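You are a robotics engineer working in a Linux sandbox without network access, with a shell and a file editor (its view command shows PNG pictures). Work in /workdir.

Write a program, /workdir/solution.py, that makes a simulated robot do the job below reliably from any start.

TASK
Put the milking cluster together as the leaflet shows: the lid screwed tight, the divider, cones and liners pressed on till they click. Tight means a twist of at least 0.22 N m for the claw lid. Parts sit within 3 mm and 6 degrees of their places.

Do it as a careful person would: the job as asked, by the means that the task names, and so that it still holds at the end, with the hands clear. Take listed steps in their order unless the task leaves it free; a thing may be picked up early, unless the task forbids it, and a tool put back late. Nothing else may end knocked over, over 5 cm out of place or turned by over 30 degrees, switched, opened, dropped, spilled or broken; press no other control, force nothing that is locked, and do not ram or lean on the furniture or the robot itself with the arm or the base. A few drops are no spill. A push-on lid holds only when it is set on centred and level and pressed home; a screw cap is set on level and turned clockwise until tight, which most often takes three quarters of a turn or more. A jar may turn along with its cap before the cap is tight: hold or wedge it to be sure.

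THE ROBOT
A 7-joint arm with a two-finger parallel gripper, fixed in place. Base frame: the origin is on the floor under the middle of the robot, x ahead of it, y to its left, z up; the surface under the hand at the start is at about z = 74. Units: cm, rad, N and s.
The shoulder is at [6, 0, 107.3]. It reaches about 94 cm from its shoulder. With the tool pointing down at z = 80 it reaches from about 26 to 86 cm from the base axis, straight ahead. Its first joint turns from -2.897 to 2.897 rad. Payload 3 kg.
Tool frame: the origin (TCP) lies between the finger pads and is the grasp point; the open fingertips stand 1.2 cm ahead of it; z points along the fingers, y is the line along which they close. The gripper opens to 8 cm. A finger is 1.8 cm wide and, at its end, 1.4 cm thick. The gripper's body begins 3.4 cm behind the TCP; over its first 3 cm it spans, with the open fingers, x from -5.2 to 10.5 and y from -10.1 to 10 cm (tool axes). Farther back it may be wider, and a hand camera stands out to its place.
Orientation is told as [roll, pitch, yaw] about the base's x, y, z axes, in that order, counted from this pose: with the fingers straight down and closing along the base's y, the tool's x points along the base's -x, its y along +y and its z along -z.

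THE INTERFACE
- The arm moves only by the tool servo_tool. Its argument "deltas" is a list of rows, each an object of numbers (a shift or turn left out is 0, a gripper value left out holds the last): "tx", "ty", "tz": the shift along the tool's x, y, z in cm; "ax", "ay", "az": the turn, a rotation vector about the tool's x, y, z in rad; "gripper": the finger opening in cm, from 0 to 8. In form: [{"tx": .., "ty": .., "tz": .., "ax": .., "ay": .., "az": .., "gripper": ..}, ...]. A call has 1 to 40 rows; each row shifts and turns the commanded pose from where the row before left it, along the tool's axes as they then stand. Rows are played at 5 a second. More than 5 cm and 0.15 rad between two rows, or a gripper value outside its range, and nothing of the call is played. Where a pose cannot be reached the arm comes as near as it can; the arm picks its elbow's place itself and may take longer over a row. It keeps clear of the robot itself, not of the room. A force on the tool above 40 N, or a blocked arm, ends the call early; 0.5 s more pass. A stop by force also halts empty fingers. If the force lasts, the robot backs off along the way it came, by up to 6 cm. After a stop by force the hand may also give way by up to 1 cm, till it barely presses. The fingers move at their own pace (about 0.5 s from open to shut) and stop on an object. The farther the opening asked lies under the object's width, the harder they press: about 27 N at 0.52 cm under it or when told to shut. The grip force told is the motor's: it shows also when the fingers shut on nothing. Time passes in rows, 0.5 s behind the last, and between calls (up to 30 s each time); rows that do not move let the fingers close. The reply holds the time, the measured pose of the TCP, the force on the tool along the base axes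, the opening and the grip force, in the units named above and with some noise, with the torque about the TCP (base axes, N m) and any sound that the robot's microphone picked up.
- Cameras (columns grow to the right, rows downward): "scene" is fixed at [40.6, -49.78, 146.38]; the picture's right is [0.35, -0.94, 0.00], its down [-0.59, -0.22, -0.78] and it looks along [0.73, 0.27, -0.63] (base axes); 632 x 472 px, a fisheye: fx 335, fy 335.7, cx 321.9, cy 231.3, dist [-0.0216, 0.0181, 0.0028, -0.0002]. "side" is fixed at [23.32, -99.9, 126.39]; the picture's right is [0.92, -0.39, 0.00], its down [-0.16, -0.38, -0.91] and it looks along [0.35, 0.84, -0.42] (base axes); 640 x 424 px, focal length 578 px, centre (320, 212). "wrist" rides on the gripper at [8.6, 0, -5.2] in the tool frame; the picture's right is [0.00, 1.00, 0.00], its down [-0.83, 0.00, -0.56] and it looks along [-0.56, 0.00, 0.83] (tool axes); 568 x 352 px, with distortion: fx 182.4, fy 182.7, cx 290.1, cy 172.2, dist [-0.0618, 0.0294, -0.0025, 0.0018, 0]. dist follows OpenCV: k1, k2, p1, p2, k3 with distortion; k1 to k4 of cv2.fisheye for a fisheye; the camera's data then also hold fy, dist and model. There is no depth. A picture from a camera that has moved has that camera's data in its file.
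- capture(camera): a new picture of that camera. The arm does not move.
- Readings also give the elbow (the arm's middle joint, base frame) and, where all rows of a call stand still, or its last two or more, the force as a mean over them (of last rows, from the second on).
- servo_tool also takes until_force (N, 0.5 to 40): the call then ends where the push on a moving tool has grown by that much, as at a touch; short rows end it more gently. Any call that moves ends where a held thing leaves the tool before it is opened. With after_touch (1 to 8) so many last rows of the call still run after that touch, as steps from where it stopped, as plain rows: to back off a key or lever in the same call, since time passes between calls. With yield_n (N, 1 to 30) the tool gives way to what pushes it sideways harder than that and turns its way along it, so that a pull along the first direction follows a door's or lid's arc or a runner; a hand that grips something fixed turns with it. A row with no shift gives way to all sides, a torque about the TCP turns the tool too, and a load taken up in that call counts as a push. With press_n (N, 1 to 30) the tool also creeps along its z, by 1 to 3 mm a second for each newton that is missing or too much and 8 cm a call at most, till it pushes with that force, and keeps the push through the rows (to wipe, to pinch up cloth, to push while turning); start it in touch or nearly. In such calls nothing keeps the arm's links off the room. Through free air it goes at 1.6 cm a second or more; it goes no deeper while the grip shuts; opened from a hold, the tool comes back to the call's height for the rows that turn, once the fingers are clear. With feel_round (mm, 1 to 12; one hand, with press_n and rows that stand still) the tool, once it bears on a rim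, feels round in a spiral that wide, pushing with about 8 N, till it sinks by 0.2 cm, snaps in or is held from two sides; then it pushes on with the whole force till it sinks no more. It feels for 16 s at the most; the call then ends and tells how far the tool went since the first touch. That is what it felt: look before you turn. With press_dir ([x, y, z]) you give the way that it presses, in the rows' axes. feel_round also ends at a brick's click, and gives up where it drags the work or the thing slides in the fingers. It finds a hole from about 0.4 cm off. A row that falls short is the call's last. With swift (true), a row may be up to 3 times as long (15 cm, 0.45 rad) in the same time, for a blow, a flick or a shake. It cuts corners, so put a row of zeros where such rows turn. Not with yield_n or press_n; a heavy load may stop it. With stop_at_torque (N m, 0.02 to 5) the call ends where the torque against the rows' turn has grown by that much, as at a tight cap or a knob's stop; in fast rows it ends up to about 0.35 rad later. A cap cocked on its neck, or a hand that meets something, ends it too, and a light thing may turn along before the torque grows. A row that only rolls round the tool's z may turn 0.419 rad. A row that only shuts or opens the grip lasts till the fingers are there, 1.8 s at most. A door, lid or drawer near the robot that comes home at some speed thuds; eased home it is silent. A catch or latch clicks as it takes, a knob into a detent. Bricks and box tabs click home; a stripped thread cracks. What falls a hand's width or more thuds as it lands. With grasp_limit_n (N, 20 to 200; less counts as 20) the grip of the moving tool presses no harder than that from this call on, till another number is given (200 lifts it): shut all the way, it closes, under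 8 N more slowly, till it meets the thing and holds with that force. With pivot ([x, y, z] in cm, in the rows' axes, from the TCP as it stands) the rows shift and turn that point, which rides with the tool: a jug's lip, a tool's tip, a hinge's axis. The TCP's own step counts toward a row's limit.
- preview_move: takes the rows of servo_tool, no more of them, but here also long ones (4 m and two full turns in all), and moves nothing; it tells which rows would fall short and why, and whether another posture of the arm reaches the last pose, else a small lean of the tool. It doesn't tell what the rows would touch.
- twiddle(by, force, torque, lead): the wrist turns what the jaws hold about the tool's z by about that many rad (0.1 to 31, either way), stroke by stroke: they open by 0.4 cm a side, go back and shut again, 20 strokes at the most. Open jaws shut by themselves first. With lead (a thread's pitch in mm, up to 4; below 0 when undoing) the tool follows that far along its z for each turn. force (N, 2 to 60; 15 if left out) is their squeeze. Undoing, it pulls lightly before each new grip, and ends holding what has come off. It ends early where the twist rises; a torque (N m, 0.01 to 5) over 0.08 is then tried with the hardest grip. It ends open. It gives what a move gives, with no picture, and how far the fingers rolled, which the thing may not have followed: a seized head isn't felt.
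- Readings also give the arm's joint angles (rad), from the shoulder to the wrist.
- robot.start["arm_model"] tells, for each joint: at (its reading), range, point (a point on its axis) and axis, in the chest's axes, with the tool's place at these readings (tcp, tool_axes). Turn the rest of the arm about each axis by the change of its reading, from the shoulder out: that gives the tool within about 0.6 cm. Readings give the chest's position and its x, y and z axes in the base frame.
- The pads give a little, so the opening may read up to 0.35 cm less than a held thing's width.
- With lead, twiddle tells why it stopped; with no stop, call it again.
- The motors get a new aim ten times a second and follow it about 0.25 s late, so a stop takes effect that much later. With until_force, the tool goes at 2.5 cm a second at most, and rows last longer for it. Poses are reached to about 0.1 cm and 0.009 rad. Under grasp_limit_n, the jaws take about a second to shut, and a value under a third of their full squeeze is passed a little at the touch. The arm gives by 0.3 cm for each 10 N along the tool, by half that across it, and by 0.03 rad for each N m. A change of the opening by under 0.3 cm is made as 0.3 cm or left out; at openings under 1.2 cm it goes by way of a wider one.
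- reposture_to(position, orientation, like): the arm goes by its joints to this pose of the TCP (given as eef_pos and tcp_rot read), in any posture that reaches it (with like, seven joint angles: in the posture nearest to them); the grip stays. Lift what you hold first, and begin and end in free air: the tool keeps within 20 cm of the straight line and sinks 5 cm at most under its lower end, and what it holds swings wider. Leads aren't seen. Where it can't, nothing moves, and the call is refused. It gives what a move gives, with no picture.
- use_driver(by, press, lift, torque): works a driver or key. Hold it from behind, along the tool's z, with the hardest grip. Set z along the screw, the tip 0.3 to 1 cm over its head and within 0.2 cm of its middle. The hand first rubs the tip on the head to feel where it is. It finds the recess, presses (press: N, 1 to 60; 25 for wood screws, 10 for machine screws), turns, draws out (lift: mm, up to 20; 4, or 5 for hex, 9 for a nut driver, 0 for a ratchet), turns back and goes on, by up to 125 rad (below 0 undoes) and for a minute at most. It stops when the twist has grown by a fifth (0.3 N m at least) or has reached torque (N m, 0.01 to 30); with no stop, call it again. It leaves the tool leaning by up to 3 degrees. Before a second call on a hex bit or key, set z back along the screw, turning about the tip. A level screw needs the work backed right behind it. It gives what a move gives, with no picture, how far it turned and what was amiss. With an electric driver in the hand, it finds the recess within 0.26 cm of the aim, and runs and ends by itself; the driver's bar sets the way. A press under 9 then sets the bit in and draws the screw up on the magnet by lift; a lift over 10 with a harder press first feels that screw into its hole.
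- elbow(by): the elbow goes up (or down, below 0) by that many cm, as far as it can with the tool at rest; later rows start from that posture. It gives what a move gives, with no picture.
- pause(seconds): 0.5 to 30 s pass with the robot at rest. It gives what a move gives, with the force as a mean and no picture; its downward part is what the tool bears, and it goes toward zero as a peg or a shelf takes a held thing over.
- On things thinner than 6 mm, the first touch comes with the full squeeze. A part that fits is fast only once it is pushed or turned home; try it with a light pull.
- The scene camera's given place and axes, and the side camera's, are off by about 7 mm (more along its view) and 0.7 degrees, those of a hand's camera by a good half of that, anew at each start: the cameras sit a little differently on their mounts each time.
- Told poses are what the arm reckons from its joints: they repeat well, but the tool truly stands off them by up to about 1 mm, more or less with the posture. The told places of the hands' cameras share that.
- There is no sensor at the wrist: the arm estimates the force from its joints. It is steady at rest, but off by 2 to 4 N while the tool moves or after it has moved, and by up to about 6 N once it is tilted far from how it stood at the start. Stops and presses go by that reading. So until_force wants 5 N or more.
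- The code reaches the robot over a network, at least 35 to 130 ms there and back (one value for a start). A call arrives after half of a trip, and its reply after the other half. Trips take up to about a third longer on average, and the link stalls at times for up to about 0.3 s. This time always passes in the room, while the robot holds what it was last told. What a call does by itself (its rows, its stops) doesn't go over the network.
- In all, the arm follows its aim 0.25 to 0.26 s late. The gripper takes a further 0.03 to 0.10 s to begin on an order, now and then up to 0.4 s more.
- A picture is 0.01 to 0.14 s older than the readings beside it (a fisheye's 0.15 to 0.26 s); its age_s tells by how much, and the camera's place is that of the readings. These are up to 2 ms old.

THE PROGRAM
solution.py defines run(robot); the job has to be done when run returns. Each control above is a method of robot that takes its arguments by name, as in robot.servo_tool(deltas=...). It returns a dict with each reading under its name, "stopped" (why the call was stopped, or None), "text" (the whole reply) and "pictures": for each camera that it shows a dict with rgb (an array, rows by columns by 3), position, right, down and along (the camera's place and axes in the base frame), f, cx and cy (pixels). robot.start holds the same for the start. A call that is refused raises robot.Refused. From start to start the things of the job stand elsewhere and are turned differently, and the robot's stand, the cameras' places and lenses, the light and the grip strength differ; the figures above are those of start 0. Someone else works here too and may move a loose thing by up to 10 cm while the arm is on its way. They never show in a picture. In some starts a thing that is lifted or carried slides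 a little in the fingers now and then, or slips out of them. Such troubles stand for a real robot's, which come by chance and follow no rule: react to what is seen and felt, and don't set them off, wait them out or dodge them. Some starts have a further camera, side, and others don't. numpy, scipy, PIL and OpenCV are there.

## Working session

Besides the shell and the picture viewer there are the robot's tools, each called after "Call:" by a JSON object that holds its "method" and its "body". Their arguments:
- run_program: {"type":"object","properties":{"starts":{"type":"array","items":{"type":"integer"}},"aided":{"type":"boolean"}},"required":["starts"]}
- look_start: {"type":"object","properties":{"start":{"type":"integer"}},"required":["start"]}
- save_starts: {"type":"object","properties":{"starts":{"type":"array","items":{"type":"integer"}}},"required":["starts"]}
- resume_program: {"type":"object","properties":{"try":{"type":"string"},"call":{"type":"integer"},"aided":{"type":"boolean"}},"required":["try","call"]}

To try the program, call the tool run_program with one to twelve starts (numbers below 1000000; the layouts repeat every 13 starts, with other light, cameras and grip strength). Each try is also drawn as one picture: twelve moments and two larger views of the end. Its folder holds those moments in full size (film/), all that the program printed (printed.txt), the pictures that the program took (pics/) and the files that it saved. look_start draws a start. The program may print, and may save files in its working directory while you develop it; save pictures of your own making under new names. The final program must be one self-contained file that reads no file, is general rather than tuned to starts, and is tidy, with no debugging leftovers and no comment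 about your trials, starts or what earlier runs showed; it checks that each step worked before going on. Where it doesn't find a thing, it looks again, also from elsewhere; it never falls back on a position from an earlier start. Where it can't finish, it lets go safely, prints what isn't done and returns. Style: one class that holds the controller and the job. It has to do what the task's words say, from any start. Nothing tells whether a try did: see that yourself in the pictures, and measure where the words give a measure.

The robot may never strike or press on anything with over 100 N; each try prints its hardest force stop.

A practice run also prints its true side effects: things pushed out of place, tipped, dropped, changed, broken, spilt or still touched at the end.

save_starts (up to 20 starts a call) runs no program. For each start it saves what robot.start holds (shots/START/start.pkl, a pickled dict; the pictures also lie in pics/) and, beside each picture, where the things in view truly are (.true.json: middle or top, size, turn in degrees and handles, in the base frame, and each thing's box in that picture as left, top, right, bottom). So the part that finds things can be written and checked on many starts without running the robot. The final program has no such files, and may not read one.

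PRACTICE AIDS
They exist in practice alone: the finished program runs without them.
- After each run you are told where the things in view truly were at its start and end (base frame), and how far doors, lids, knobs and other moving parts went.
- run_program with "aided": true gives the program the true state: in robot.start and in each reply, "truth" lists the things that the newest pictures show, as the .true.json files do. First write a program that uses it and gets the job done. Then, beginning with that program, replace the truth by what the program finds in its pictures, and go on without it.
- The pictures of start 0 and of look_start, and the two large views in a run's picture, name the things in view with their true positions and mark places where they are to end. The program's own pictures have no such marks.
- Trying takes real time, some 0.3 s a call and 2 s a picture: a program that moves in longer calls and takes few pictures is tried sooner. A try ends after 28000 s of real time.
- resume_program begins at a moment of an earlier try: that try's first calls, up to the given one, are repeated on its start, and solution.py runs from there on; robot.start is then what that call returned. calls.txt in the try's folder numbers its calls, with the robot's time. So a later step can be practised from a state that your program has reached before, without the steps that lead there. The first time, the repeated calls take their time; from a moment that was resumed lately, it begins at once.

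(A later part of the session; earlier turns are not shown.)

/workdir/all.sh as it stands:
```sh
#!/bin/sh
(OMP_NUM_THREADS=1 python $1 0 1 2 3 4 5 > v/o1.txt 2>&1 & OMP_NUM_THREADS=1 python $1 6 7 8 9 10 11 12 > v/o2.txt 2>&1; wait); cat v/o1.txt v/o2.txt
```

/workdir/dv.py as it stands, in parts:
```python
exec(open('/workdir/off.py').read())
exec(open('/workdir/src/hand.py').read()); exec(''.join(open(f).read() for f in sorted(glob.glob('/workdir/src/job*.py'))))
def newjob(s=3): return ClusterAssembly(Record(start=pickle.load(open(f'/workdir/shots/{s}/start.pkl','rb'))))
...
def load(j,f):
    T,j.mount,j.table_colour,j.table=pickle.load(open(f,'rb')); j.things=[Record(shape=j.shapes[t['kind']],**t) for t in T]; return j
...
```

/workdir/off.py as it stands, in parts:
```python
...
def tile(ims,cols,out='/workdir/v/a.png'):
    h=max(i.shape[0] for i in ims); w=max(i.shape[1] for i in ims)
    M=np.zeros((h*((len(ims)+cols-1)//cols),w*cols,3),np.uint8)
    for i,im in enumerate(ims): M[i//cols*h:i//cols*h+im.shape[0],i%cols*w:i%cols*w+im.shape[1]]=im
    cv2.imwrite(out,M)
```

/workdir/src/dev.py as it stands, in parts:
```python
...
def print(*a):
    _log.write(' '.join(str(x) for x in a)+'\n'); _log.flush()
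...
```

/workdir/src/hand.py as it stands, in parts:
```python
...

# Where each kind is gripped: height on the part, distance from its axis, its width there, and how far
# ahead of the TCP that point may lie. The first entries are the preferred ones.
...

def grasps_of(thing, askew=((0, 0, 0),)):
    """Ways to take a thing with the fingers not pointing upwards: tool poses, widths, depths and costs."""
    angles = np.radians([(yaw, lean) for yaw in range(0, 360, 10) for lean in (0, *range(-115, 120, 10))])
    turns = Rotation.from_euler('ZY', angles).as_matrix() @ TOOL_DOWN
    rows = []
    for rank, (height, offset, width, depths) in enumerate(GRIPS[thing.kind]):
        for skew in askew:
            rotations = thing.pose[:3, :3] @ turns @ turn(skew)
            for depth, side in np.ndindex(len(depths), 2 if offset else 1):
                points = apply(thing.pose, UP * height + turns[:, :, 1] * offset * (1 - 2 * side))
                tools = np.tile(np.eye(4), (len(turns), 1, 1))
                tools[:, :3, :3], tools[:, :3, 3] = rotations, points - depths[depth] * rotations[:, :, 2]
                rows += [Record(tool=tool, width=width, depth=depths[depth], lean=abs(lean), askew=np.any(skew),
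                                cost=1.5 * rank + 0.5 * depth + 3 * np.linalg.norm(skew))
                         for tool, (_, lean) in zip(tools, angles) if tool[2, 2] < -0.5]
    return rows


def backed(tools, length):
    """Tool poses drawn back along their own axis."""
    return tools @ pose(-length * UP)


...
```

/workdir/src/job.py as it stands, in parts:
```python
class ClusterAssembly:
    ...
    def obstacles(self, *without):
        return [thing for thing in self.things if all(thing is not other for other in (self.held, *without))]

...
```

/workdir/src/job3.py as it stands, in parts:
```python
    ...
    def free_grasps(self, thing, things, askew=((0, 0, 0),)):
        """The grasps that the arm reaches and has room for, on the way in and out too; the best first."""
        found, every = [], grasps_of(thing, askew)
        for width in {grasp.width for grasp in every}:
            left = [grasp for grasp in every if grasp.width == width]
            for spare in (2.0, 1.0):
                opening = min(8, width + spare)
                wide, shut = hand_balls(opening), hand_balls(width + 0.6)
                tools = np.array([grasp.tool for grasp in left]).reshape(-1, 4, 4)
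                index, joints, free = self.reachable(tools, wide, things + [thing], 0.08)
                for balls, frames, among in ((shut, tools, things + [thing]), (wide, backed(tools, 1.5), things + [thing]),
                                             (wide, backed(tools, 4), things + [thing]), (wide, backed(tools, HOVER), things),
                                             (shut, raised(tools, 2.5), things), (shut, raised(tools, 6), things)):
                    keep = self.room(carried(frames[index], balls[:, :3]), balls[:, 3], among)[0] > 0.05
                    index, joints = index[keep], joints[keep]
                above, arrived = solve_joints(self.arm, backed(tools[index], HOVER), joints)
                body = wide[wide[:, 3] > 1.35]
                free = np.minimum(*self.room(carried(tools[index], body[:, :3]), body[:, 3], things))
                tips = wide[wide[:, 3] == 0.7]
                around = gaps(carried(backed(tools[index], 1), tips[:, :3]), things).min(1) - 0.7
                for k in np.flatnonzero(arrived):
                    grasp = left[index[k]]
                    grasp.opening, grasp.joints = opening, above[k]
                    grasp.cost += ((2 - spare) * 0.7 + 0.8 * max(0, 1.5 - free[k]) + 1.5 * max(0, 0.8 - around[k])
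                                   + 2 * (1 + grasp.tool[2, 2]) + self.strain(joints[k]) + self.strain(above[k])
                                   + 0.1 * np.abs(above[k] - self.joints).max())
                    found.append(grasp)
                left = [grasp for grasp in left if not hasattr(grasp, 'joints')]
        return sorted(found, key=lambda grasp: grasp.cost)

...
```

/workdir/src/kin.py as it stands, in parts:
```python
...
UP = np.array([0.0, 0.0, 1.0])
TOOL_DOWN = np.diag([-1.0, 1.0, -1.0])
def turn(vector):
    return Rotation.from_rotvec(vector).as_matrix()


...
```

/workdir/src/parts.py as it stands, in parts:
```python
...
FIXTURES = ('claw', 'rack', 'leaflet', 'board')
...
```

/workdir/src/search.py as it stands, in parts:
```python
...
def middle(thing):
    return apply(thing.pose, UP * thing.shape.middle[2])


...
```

```bash
cd /workdir
python - <<'EOF'
s=open('src/hand.py').read()
a=s.index("# Where each kind is gripped"); b=s.index("def backed")
s=s[:a]+'''# Grips of each kind: height of the grip point, its distance from the axis, the width there, how far it lies
# ahead of the TCP, by how many degrees the jaws are twisted from square, and a cost. From ROUGH on, a grip
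# only serves to bring the thing to a handier place.
ROUGH = 3
GRIPS = {'ball': [(1.0, 0, 2.0, 0.4, 0, 0), (1.0, 0, 2.0, 0.7, 0, 0.5)],
         'seal': [(0.2, side * 2.75, 0.4, 0.75, 0, 0) for side in (-1, 1)],
         'lid': [(1.0, 0, 6.0, 0.4, 0, 0), (1.1, 0, 6.0, 0.8, 0, 0.6)],
         'divider': [(1.7, 0, 2.6, 0.7, 0, 0), (2.0, 0, 2.6, 0.8, 0, 1), (1.1, 0, 2.6, 0.4, 0, 1.5)],
         'cone': [(3.5, 0, 2.74, 0.35, 0, 0), (3.6, 0, 2.74, 0.7, 0, 0.5), (2.35, 0, 3.6, 0.3, 0, 2)],
         'shell': [(10.3, 0, 4.28, 0, 0, 0), (10.6, 0, 4.28, 0.6, 0, 0.5), (6.8, 0, 4.28, 0, 0, 1.5)],
         'liner': [(8.3, 0, 5.4, 0, 0, 0), (8.3, 0, 5.4, 0.7, 0, 0.4), (8.3, 0, 5.2, 1.9, 0, 3), (4.4, 0, 2.8, 0.6, 0, 3)]
         + [(8.3, 0, 5.9, depth, twist, 3.2 + depth / 2) for twist in (-35, -18, 18, 35) for depth in (0.5, 1.6)]
         + [(8.35, 0, 2.7 + abs(twist - 90) / 20, 3.15, twist, 4 + abs(twist - 90) / 20) for twist in (75, 90, 105)]}


def grasps_of(thing, rough):
    """Ways to take a thing with the fingers pointing more or less down."""
    angles = np.array([(yaw, lean) for yaw in range(0, 360, 10) for lean in range(-120, 121, 8)])
    turns = Rotation.from_euler('ZY', angles, degrees=True).as_matrix() @ TOOL_DOWN
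    grasps = []
    for height, offset, width, depth, twist, cost in GRIPS[thing.kind]:
        if (cost >= ROUGH) == rough:
            tools = np.tile(np.eye(4), (len(turns), 1, 1))
            tools[:, :3, :3], tools[:, :3, 3] = turns @ turn(UP * np.radians(twist)), UP * height + turns[:, :, 1] * offset
            grasps += [Record(tool=tool, width=width, depth=depth, lean=abs(lean), rough=rough, cost=cost)
                       for tool, (_, lean) in zip(backed(thing.pose @ tools, depth), angles)
                       if tool[2, 2] < -0.5 and (depth < 2 or abs(abs(lean) - 90) < 20)]
    return grasps


'''+s[b:]
open('src/hand.py','w').write(s)
s=open('src/job3.py').read()
s=s.replace("askew=((0, 0, 0),)","rough=False").replace("grasps_of(thing, askew)","grasps_of(thing, rough)")
open('src/job3.py','w').write(s)
EOF
cat > d2.py <<'EOF'
exec(open('dv.py').read())
j=newjob()
d=lambda G:'n%d c%.1f tilt%.0f w%.1f d%.1f'%(len(G),G[0].cost,np.degrees(np.arccos(-G[0].tool[2,2])),G[0].width,G[0].depth) if G else 'NONE'
for s in map(int,sys.argv[1:]):
    load(j,f'v/world{s}.pkl'); out=[]; t0=time.time()
    for t in j.things:
        if t.kind in FIXTURES: continue
        ob=[o for o in j.obstacles(t) if t.kind!='liner' or o.kind in (*FIXTURES,'liner')]
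        G=j.free_grasps(t,ob); m=middle(t); tag='%s(%.0f,%.0f r%.0f) '%(t.kind,m[0],m[1],np.hypot(m[0]-6,m[1]))
        if not G:
            G2=j.free_grasps(t,ob,True); o=tag+'rough '+d(G2)
            if len(G2)<3: ob=[o for o in ob if o.kind!='rack']; o+=' norack '+d(j.free_grasps(t,ob))+' / '+d(j.free_grasps(t,ob,True))
            out.append(o)
        elif G[0].cost>1.8: out.append(tag+d(G))
    print('==',s,'t%.0f'%(time.time()-t0),'; '.join(out))
EOF
./all.sh d2.py
```

```text
== 0 t11 liner(88,-33 r89) rough NONE norack NONE / n58 c3.9 tilt36 w5.2 d1.9
== 1 t12 liner(78,-14 r74) rough n103 c4.3 tilt20 w5.9 d1.6; liner(72,-55 r86) rough n10 c4.2 tilt27 w2.8 d0.6; lid(92,22 r89) n3 c2.8 tilt48 w6.0 d0.8
== 2 t13 liner(82,-35 r84) rough NONE norack n20 c1.0 tilt31 w5.4 d0.7 / n208 c3.2 tilt16 w2.8 d0.6
== 3 t10 
== 4 t12 liner(85,-36 r87) rough NONE norack NONE / n34 c3.6 tilt32 w2.8 d0.6
== 5 t14 liner(84,-46 r90) rough NONE norack NONE / n29 c5.2 tilt45 w5.9 d1.6
== 6 t12 liner(86,-37 r88) rough NONE norack NONE / n124 c3.6 tilt35 w5.2 d1.9
== 7 t12 liner(70,-19 r66) rough n10 c4.3 tilt32 w2.8 d0.6; liner(85,-38 r88) rough NONE norack NONE / n51 c4.0 tilt37 w2.8 d0.6
== 8 t13 liner(77,1 r71) rough n37 c4.2 tilt14 w2.7 d3.1; liner(88,-25 r86) rough NONE norack n55 c0.6 tilt38 w5.4 d0.0 / n480 c3.2 tilt17 w5.2 d1.9
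== 9 t10 divider(88,35 r89) n3 c2.4 tilt40 w2.6 d0.8
== 10 t11 
== 11 t11 liner(76,-17 r72) rough n61 c4.1 tilt9 w2.7 d3.1
== 12 t15 liner(86,-35 r87) rough NONE norack NONE / n13 c3.7 tilt31 w2.8 d0.6; liner(82,-49 r90) rough NONE norack n17 c1.1 tilt33 w5.4 d0.7 / n168 c3.5 tilt33 w5.2 d1.9
```

```bash
cd /workdir && ls && wc -l src/*.py && cat build.sh && cat src/kin.py src/shapes.py
```

```text
P.pkl
all.sh
base.py
build.sh
c1.py
d1.py
d2.py
dv.py
e.py
geo.py
last.py
lib.py
m1.py
m2.py
m3.py
m4.py
mosaic.py
off.py
pics
runs
sets.pkl
shots
solution.py
src
start0
tt.py
v
   15 src/dev.py
   87 src/explore.py
  163 src/fit.py
   93 src/hand.py
  129 src/job.py
   56 src/job2.py
   36 src/job3.py
   96 src/kin.py
   70 src/parts.py
  129 src/search.py
   88 src/shapes.py
  962 total
#!/bin/sh
cd /workdir; cat src/kin.py src/shapes.py src/fit.py src/parts.py src/search.py src/hand.py src/job*.py "$@" > solution.py
import numpy as np
import cv2
from types import SimpleNamespace as Record
from scipy import ndimage
from scipy.spatial.transform import Rotation

UP = np.array([0.0, 0.0, 1.0])
TOOL_DOWN = np.diag([-1.0, 1.0, -1.0])


def turn(vector):
    return Rotation.from_rotvec(vector).as_matrix()


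def pose(position, rotation=np.eye(3)):
    out = np.eye(4)
    out[:3, :3], out[:3, 3] = rotation, position
    return out


def apply(frame, points):
    return np.asarray(points, float) @ frame[:3, :3].T + frame[:3, 3]


def inverse(frame):
    return pose(-frame[:3, :3].T @ frame[:3, 3], frame[:3, :3].T)


def unit(vector):
    return vector / (np.linalg.norm(vector, axis=-1, keepdims=True) + 1e-12)


def wrapped(angle, period=2 * np.pi):
    return (angle + period / 2) % period - period / 2


def forward(arm, joints):
    """Link frames (n, 8, 4, 4) for rows of joint angles; the last frame is the tool's."""
    joints = np.atleast_2d(joints)
    frames = np.empty((len(joints), 8, 4, 4))
    chain = np.eye(4)
    for i in range(7):
        angle = (joints[:, i] - arm.at[i])[:, None, None]
        cross = np.cross(np.eye(3), arm.axes[i])
        step = np.tile(np.eye(4), (len(joints), 1, 1))
        step[:, :3, :3] += np.sin(angle) * cross + (1 - np.cos(angle)) * cross @ cross
        step[:, :3, 3] = arm.points[i] - step[:, :3, :3] @ arm.points[i]
        frames[:, i] = chain = chain @ step
    frames[:, 7] = chain @ arm.tool
    return frames


def solve_joints(arm, goals, seeds=None, rounds=40):
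    """Damped least squares towards tool poses, with the elbow kept up; gives joints and who arrived."""
    joints = np.array(np.broadcast_to(natural_joints(arm, goals) if seeds is None else seeds, (len(goals), 7)))
    ease = np.array([1, 1, 0.25, 1, 1, 1, 1.0])
    middle = (arm.low[6] + arm.high[6]) / 2
    for count in range(rounds):
        frames = forward(arm, joints)
        tool = frames[:, 7]
        spin = Rotation.from_matrix(goals[:, :3, :3] @ tool[:, :3, :3].transpose(0, 2, 1)).as_rotvec()
        error = np.hstack([(goals[:, :3, 3] - tool[:, :3, 3]) / 30, spin])
        if np.abs(error).max(initial=0) < 1e-4:
            break
        axes = np.einsum('nkij,kj->nki', frames[:, :7, :3, :3], arm.axes)
        points = np.einsum('nkij,kj->nki', frames[:, :7, :3, :3], arm.points) + frames[:, :7, :3, 3]
        jacobian = np.concatenate([np.cross(axes, tool[:, None, :3, 3] - points) / 30, axes], 2)
        jacobian = (jacobian * ease[:, None]).transpose(0, 2, 1)
        gram = jacobian @ jacobian.transpose(0, 2, 1) + 1e-3 * np.eye(6)
        step = ease * np.einsum('nik,ni->nk', jacobian, np.linalg.solve(gram, error[..., None])[..., 0])
        joints += step * np.minimum(1, 0.5 / (np.abs(step).max(1, keepdims=True) + 1e-9))
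        roll = wrapped(joints[:, 6] - middle) + middle
        joints = np.clip(joints, arm.low, arm.high)
        if seeds is None and count < rounds / 2:
            joints[:, 6] = roll
    return joints, (np.abs(error).max(1) < 2e-3) & (np.abs(joints[:, 6] - middle) <= arm.high[6] - middle + 1e-6)


def make_arm(start):
    model, chest = start['arm_model'], np.array(start['chest position'])
    limits = np.array(model['range'])
    low, high = limits[:, 0] + 0.15, limits[:, 1] - 0.15
    low[3] = 0.56
    tool = Rotation.from_matrix(np.array(model['tool_axes']).T).as_matrix()
    return Record(at=np.array(model['at']), axes=unit(np.array(model['axis'])), low=low, high=high,
                  points=np.array(model['point']) + chest, tool=pose(np.array(model['tcp']) + chest, tool))


def natural_joints(arm, goals):
    """Elbow-up first guesses for tool poses."""
    wrist = goals[:, :3, 3] - 20 * goals[:, :3, 2] - arm.points[0]
    bearing = np.arctan2(wrist[:, 1], wrist[:, 0])
    yaw = np.arctan2(goals[:, 1, 1] - goals[:, 0, 0], goals[:, 0, 1] + goals[:, 1, 0]) - np.pi / 2
    joints = np.tile([0, 0.6, 0, 1.8, 0, 0.8, 0], (len(goals), 1))
    joints[:, 0], joints[:, 6] = bearing, bearing - yaw
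    return joints


# ---------------------------------------------------------------- shapes

def turned(profile, frame=np.eye(4), facets=24):
    """A solid of revolution; the (radius, height) profile runs up the outside and down the inside."""
    angles = np.arange(facets) * 2 * np.pi / facets
    return Record(profile=np.array(profile, float), frame=frame, half=None,
                  section=np.c_[np.cos(angles), np.sin(angles)])


def block(low, high, frame=np.eye(4)):
    half = (np.array(high, float) - low) / 2
    return Record(profile=np.array([(0, -half[2]), (1, -half[2]), (1, half[2]), (0, half[2])]),
                  frame=frame @ pose(low + half), half=half,
                  section=np.array([(1, 1), (-1, 1), (-1, -1), (1, -1)]) * half[:2])


def swing(start, end):
    """The shortest turn that takes one direction to another."""
    axis = np.cross(start, end)
    size = np.linalg.norm(axis)
    return turn((axis / size if size > 1e-9 else np.array([1.0, 0, 0])) * np.arctan2(size, np.dot(start, end)))


def rod(start, end, radius):
    along = np.array(end, float) - start
    length = np.linalg.norm(along)
    return turned([(0, 0), (radius, 0), (radius, length), (0, length)], pose(start, swing(UP, along / length)), 12)


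def piece_distance(piece, points):
    local = apply(inverse(piece.frame), points)
    if piece.half is not None:
        over = np.abs(local) - piece.half
        return np.linalg.norm(np.maximum(over, 0), axis=-1) + np.minimum(over.max(-1), 0)
    r, z = np.hypot(local[..., 0], local[..., 1]), local[..., 2]
    nearest, inside = np.full(r.shape, np.inf), np.zeros(r.shape, bool)
    for (r0, z0), (r1, z1) in zip(piece.profile, np.roll(piece.profile, -1, 0)):
        if r0 or r1:
            share = np.clip(((r - r0) * (r1 - r0) + (z - z0) * (z1 - z0)) / ((r1 - r0) ** 2 + (z1 - z0) ** 2), 0, 1)
            nearest = np.minimum(nearest, np.hypot(r - r0 - share * (r1 - r0), z - z0 - share * (z1 - z0)))
            if z0 != z1:
                inside ^= ((z0 > z) != (z1 > z)) & (r < r0 + (z - z0) * (r1 - r0) / (z1 - z0))
    return np.where(inside, -nearest, nearest)


def piece_edges(piece, spacing):
    """Points on the mesh's edges: place, direction, the two faces' normals, and whether it is a crease."""
    profile, section = piece.profile, piece.section
    corners = np.dstack([profile[:, :1] * section[:, 0], profile[:, :1] * section[:, 1],
                         profile[:, 1:] + 0 * section[:, 0]])
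    corners = apply(piece.frame, corners)
    beside, above = np.roll(corners, -1, 1), np.roll(corners, -1, 0)
    normals = unit(np.cross(np.roll(beside, -1, 0) - corners, above - beside))
    rows = []
    for ends, others in ((beside, np.roll(normals, 1, 0)), (above, np.roll(normals, 1, 1))):
        for j, i in np.ndindex(corners.shape[:2]):
            along = ends[j, i] - corners[j, i]
            length, fold = np.linalg.norm(along), normals[j, i] @ others[j, i]
            if length > 1e-6 and abs(fold) < 0.9999 and normals[j, i].any():
                count = int(np.ceil(length / spacing))
                rows += [(*corners[j, i] + along * (k + 0.5) / count, *along / length,
                          *normals[j, i], *others[j, i], fold < 0.8) for k in range(count)]
    return np.array(rows)


def make_shape(pieces, spacing=0.6, cell=0.2, drawn=None):
    """Edges for fitting to pictures and a grid of signed distances for sight lines and clearances."""
    everything = [piece_edges(piece, spacing) for piece in pieces]
    low, high = np.vstack(everything)[:, :3].min(0), np.vstack(everything)[:, :3].max(0)
    origin = low - 6 * cell
    grid = np.indices(((high - low) / cell + 14).astype(int)).transpose(1, 2, 3, 0) * cell + origin
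    field = np.min([piece_distance(piece, grid) for piece in pieces], 0).astype(np.float32)
    edges = np.vstack(everything[:drawn])
    return Record(field=field, origin=origin, cell=cell, middle=(low + high) / 2, low=low, high=high,
                  reach=np.linalg.norm(high - low) / 2, points=edges[:, :3], along=edges[:, 3:6],
                  left=edges[:, 6:9], right=edges[:, 9:12], crease=edges[:, 12] > 0,
                  piece=np.concatenate([np.full(len(rows), k) for k, rows in enumerate(everything[:drawn])]))


def distance(shape, points):
    """Signed distance from points, given in the shape's frame, to its surface."""
    index = (points - shape.origin) / shape.cell
    within = np.clip(index, 0, np.array(shape.field.shape) - 1)
    value = ndimage.map_coordinates(shape.field, within.reshape(-1, 3).T, order=1).reshape(points.shape[:-1])
    beyond = np.linalg.norm(index - within, axis=-1) * shape.cell
    return np.where(beyond > 0, np.sqrt(value ** 2 + beyond * (beyond + 10 * shape.cell)), value)
```

```bash
cd /workdir && cat src/fit.py src/parts.py
```

```text
# ---------------------------------------------------------------- pictures

def make_view(picture, tool, opening):
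    axes = Rotation.from_matrix(np.array([picture['right'], picture['down'], picture['along']]).T).as_matrix()
    rgb = np.asarray(picture['rgb'], np.float32)
    view = Record(told=pose(picture['position'], axes), tool=tool, rgb=rgb, tone=np.sqrt(rgb + 8),
                  focal=np.array([picture['f'], picture.get('fy', picture['f'])]),
                  centre=np.array([picture['cx'], picture['cy']]),
                  lens=np.r_[picture.get('dist', []), np.zeros(5)][:5], opening=opening)
    view.camera = view.told
    view.free = free_of_hand(view)
    return view


def project(view, points, camera=None):
    camera = view.camera if camera is None else camera
    local = (points - camera[:3, 3]) @ camera[:3, :3]
    depth = np.maximum(local[..., 2], 0.3 * np.abs(local[..., :2]).max(-1) + 1e-6)
    x, y = local[..., 0] / depth, local[..., 1] / depth
    k1, k2, p1, p2, k3 = view.lens
    r2 = x * x + y * y
    gain = 1 + r2 * (k1 + r2 * (k2 + r2 * k3))
    bent = np.stack([x * gain + 2 * p1 * x * y + p2 * (r2 + 2 * x * x),
                     y * gain + p1 * (r2 + 2 * y * y) + 2 * p2 * x * y], -1)
    return bent * view.focal + view.centre


def free_of_hand(view):
    """1 where the picture is not covered by the hand itself."""
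    height, width = view.rgb.shape[:2]
    free = np.ones((height, width), np.uint8)
    boxes = [((-3, 2.6), (y, y + 4), (-8, -3.5)) for y in range(-10, 10, 4)]
    gap = view.opening / 2
    for side in (-1, 1):
        boxes += [((-1.0, 1.0), (side * gap, side * (gap + 1.5)), (-1.0, 1.2)),
                  ((-1.0, 1.0), (side * (gap + 0.3), side * (gap + 2.1)), (-2.2, -1.0)),
                  ((-1.1, 1.1), (side * (gap + 0.3), side * (gap + 2.8)), (-4.0, -2.2))]
    for box in boxes:
        corners = np.array(np.meshgrid(*box)).reshape(3, -1).T
        outline = project(view, apply(view.tool, corners)).round().astype(np.int32)
        cv2.fillConvexPoly(free, cv2.convexHull(outline), 0)
    free[:2], free[:, :2], free[:, -2:], free[int(height * 0.87):] = 0, 0, 0, 0
    return cv2.erode(free, np.ones((3, 3), np.uint8)).astype(np.float32)


def sample(image, pixels):
    flat = pixels.reshape(-1, 2).astype(np.float32)
    count = len(flat)
    padded = np.resize(flat, (count // 1024 + 1, 1024, 2)) if count else np.zeros((1, 1024, 2), np.float32)
    values = cv2.remap(image, padded, None, cv2.INTER_LINEAR, borderValue=0)
    return values.reshape(-1, *image.shape[2:])[:count].reshape(pixels.shape[:-1] + image.shape[2:])


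def hidden(points, eye, things):
    """Which points are out of sight from the eye, behind any of the things."""
    covered = np.zeros(len(points), bool)
    lengths = np.linalg.norm(eye - points, axis=1)
    for thing in things:
        back = inverse(thing.pose)
        starts = apply(back, points)
        rays = (apply(back, eye) - starts) / lengths[:, None] + 1e-9
        walls = (np.array([thing.shape.low, thing.shape.high])[:, None] - starts) / rays
        first, last = np.maximum(walls.min(0).max(1), 0.25), np.minimum(walls.max(0).min(1), lengths)
        near = np.flatnonzero((last > first) & ~covered)
        if len(near):
            steps = np.linspace(first[near], last[near], int((last - first)[near].max() / thing.shape.cell / 1.3) + 3)
            covered[near] = distance(thing.shape, starts[near] + steps[..., None] * rays[near]).min(0) < -0.05
    return covered


def outline(thing, view, others=(), only=True):
    """The thing's edge points that show in the view, with their pixels and outward normals."""
    shape = thing.shape
    eye = view.camera[:3, 3]
    sight = apply(inverse(thing.pose), eye) - shape.points
    left, right = (shape.left * sight).sum(1) > 0, (shape.right * sight).sum(1) > 0
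    index = np.flatnonzero(((left != right) | (shape.crease & left & right)) & only)
    pixels = project(view, apply(thing.pose, shape.points[index]))
    index = index[sample(view.free, pixels) > 0.99]
    index = index[~hidden(apply(thing.pose, shape.points[index]), eye, [thing, *others])]
    points = shape.points[index]
    pixels, onward, outward = (project(view, apply(thing.pose, points + 0.02 * step))
                               for step in (0, shape.along[index], shape.left[index] + shape.right[index]))
    normals = unit((onward - pixels)[:, ::-1] * (1, -1))
    normals *= np.where((normals * (outward - pixels)).sum(1) < 0, -1, 1)[:, None]
    return Record(thing=thing, view=view, points=points, pixels=pixels, normals=normals,
                  rim=(left != right)[index], nipple=shape.piece[index] > 0)


def find_edges(line, reach):
    """Looks along each normal for the picture's edge; adds its place and how clear it is."""
    offsets = np.arange(-reach - 1.5, reach + 1.6, 0.5)
    across = line.pixels[:, None] + offsets[:, None] * line.normals[:, None]
    aside = 0.8 * line.normals[:, None, ::-1] * (1, -1)
    tones = sum(sample(line.view.tone, across + k * aside) for k in (-1, 0, 1)) / 3
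    slope = np.linalg.norm(tones[:, 2:] - tones[:, :-2], axis=-1)
    peak = (slope[:, 1:-1] >= slope[:, :-2]) & (slope[:, 1:-1] >= slope[:, 2:])
    merit = peak * np.minimum(slope[:, 1:-1], 1.5 + 0.2 * slope[:, 1:-1]) * np.exp(-(offsets[2:-2] / reach) ** 2)
    best, each = merit.argmax(1), np.arange(len(merit))
    before, top, after = (slope[each, best + k] for k in range(3))
    shift = offsets[best + 2] + 0.25 * np.clip((before - after) / np.minimum(before - 2 * top + after, -1e-6), -1, 1)
    line.found, line.shift = line.pixels + shift[:, None] * line.normals, shift
    line.clear = np.clip((top - 0.3) / 0.9, 0, 1) * (merit[each, best] > 0) * (sample(line.view.free, line.found) > 0.99)
    return line


def nudged(frame, change, about=np.zeros(3)):
    """A frame shifted and turned by a small change, both in the outer axes, about a point of its own."""
    rotation = turn(change[3:]) @ frame[:3, :3]
    return pose(apply(frame, about) + change[:3] - rotation @ about, rotation)


def edge_rows(line, camera=False):
    """Misfits of a line's points, and their derivatives by a nudge of the thing (and of the camera)."""
    thing, view = line.thing, line.view
    world = apply(thing.pose, line.points)
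    pixels = project(view, world)
    slope = np.stack([((project(view, world + 0.01 * axis) - pixels) * line.normals).sum(1) / 0.01
                      for axis in np.eye(3)], 1)
    by_thing = np.hstack([slope, np.cross(world - apply(thing.pose, thing.shape.middle), slope)])
    axes = view.told[:3, :3]
    by_camera = -np.hstack([slope @ axes, np.cross(world - view.camera[:3, 3], slope) @ axes])
    return ((pixels - line.found) * line.normals).sum(1), by_thing, by_camera


def mount_camera(views, mount):
    for view in views:
        view.camera = view.told @ pose(mount[:3], turn(mount[3:]))


def fit(things, views, reaches=(5, 3, 2, 1.5), others=(), mount=None):
    """Moves the things (and the camera's mount, if given) until their edges lie on the pictures' edges.

    Each thing's `slack` tells how far each of its six freedoms may be expected to move."""
    size = 6 * len(things) + 6
    moved = np.zeros(size)
    stiffness = np.r_[np.concatenate([thing.slack for thing in things]), [0.5] * 3, [0.01] * 3] ** -2.0
    if mount is None:
        stiffness[-6:] = 1e12
    else:
        moved[-6:] = mount
    for reach in reaches:
        lines = [(k, find_edges(outline(thing, view, [o for o in (*things, *others) if o is not thing]), reach))
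                 for k, thing in enumerate(things) for view in views]
        for _ in range(3):
            normal, pull = np.diag(stiffness), -stiffness * moved
            for k, line in lines:
                misfit, by_thing, by_camera = edge_rows(line)
                weight = line.clear * np.where(line.rim, 1, 0.6) / (1 + (misfit / (0.3 * reach)) ** 2)
                rows = np.hstack([by_thing, by_camera])
                place = np.r_[6 * k:6 * k + 6, size - 6:size]
                normal[np.ix_(place, place)] += rows.T @ (rows * weight[:, None])
                pull[place] -= rows.T @ (weight * misfit)
            step = np.linalg.solve(normal, pull)
            moved += step
            for k, thing in enumerate(things):
                thing.pose = nudged(thing.pose, step[6 * k:6 * k + 6], thing.shape.middle)
            if mount is not None:
                mount[:] = moved[-6:]
                mount_camera(views, mount)
    return [line for _, line in lines]


# ---------------------------------------------------------------- the parts

SPIGOTS = [np.array([x, y, 0]) * 6.4 for x, y in ((1, 1), (1, -1), (-1, 1), (-1, -1))]
DIAGONALS = [unit(spigot) for spigot in SPIGOTS]


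def claw_pieces():
    pieces = [block((-8.8, -8.8, 0), (8.8, 8.8, 0.45)),
              turned([(0, 0.45), (2.2, 0.45), (2.2, 2.3), (2.85, 3.3), (2.85, 4.5), (2.47, 4.5), (2.47, 5.5),
                      (2.22, 5.5), (2.22, 3.3), (1.2, 2.2), (0, 2.2)], facets=32),
              rod((-2.5, 0, 1.67), (-8, 0, 1.67), 0.65)]
    pieces += [turned([(0, 3.55), (1.28, 3.55), (1.28, 4.05), (0.6, 4.05), (0.6, 5.5), (0.5, 5.6), (0, 5.6)],
                      pose(spigot)) for spigot in SPIGOTS]
    hose = ((2.3, 3.0), (5.5, 1.2), (8.0, 1.2), (9.05, 2.2), (9.05, 3.5))
    for way in DIAGONALS:
        path = [way * r + UP * z for r, z in hose]
        pieces += [rod(start, end, 0.65) for start, end in zip(path, path[1:])]
    return pieces


def make_shapes():
    arc = np.linspace(0, np.pi, 9)
    shapes = {
        'ball': [turned(np.c_[np.sin(arc).round(6), 1 - np.cos(arc)], facets=16)],
        'seal': [turned([(2.55, 0), (2.95, 0), (2.95, 0.4), (2.55, 0.4)], facets=32)],
        'lid': [turned([(0, 1.8), (2.6, 1.8), (2.6, 0), (3, 0), (3, 1.8), (2.2, 2.7), (0.9, 3.05), (0.48, 3.05),
                        (0.48, 4), (0, 4)])],
        'divider': [turned([(0, 0), (1.3, 0), (1.3, 2.2), (0, 2.2)])]
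        + [rod(way * 1.2 + UP * 0.75, way * 2.2 + UP * 0.75, 0.27) for way in DIAGONALS],
        'cone': [turned([(0.6, 0), (1.15, 0), (1.15, 2.22), (1.8, 2.22), (1.8, 2.5), (1.37, 2.5), (1.37, 4.3),
                         (0.6, 4.3)])],
        'shell': [turned([(1.5, 0), (1.86, 0), (1.86, 2.3), (2.14, 2.6), (2.14, 11.8), (1.81, 11.8), (1.81, 2.6),
                          (1.5, 2.3)]), rod((2.0, 0, 4.6), (3.1, 0, 3.85), 0.27)],
        'liner': [turned([(0, 0), (0.85, 0), (1.27, 1), (1.41, 5.8), (1.8, 6.1), (1.8, 7), (2.7, 7), (2.7, 9.3),
                          (2.33, 9.7), (1.05, 9.7), (1.05, 7), (0, 7)])]}
    shapes = {kind: make_shape(pieces) for kind, pieces in shapes.items()}
    shapes['claw'] = make_shape(claw_pieces(), drawn=7)
    shapes['board'] = make_shape(
        [block((-4.9, -13.9, 0), (4.9, 13.9, 0.8)), turned([(0.6, 0.8), (1, 0.8), (1, 1.1), (0.6, 1.1)], pose((0, 1.43, 0)))]
        + [block((-3.45, y - 0.3, 0.8), (3.45, y + 0.3, 1.6)) for y in (7.16, 10.76)], spacing=1)
    shapes['rack'] = make_shape(
        [block((-3.45, -16.5, 7.55), (3.45, 16.5, 7.95)), block((-4.4, -16.5, 0), (4.4, 16.5, 0.35))]
        + [block((-3.45, y, 0.35), (3.45, y + 0.35, 7.55)) for y in (-16.5, 16.15)]
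        + [turned([(0, 7.6), (1.85, 7.6), (1.85, 7.96), (0, 7.96)], pose((0, 8.46 * k, 0)), 12)
           for k in (-1.5, -0.5, 0.5, 1.5)], spacing=1)
    sheet = pose((-9.6, 0, 0.3), turn((0, 0.51, 0)))
    shapes['leaflet'] = make_shape(
        [block((0, -21, 0), (0.25, 21, 30), sheet), block((-9.5, -21, 0), (9.6, 21, 0.25)),
         block((0, -20.6, 0.6), (1.2, 20.6, 29.6), sheet)], spacing=1.5, cell=0.4, drawn=2)
    return shapes


# For each kind: how many there are, its colour, into how many headings a full turn is cut, and the ways it
# may rest as (tilt in degrees, height of the cross-section by which it is recognised).
KINDS = {'claw': (1, 'slate', 72, [(0, 0.3)]),
         'rack': (1, None, 72, [(0, 7.8)]),
         'leaflet': (1, 'pale', 72, [(0, 0.15)]),
         'board': (1, 'pale', 72, [(0, 0.6)]),
         'shell': (4, 'dark', 1, [(0, 11.6), (90, 2.1), (180, 11.6)]),
         'liner': (4, 'dark', 1, [(78, 1.9), (0, 8.8), (180, 1.5)]),
         'lid': (1, 'blue', 1, [(0, 1.5), (150, 2.5)]),
         'cone': (4, 'amber', 1, [(0, 2.8), (90, 1.6), (180, 1.5)]),
         'seal': (1, 'red', 1, [(0, 0.2)]),
         'ball': (1, 'orange', 1, [(0, 1.0)]),
         'divider': (1, 'dark', 1, [(0, 1.6), (180, 0.8), (90, 1.4)])}
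FIXTURES = ('claw', 'rack', 'leaflet', 'board')
NIPPLES = {'shell': 2 * np.pi, 'divider': np.pi / 2}
SHELVES = np.array([0, 0.45, 0.8, 1.6])
```

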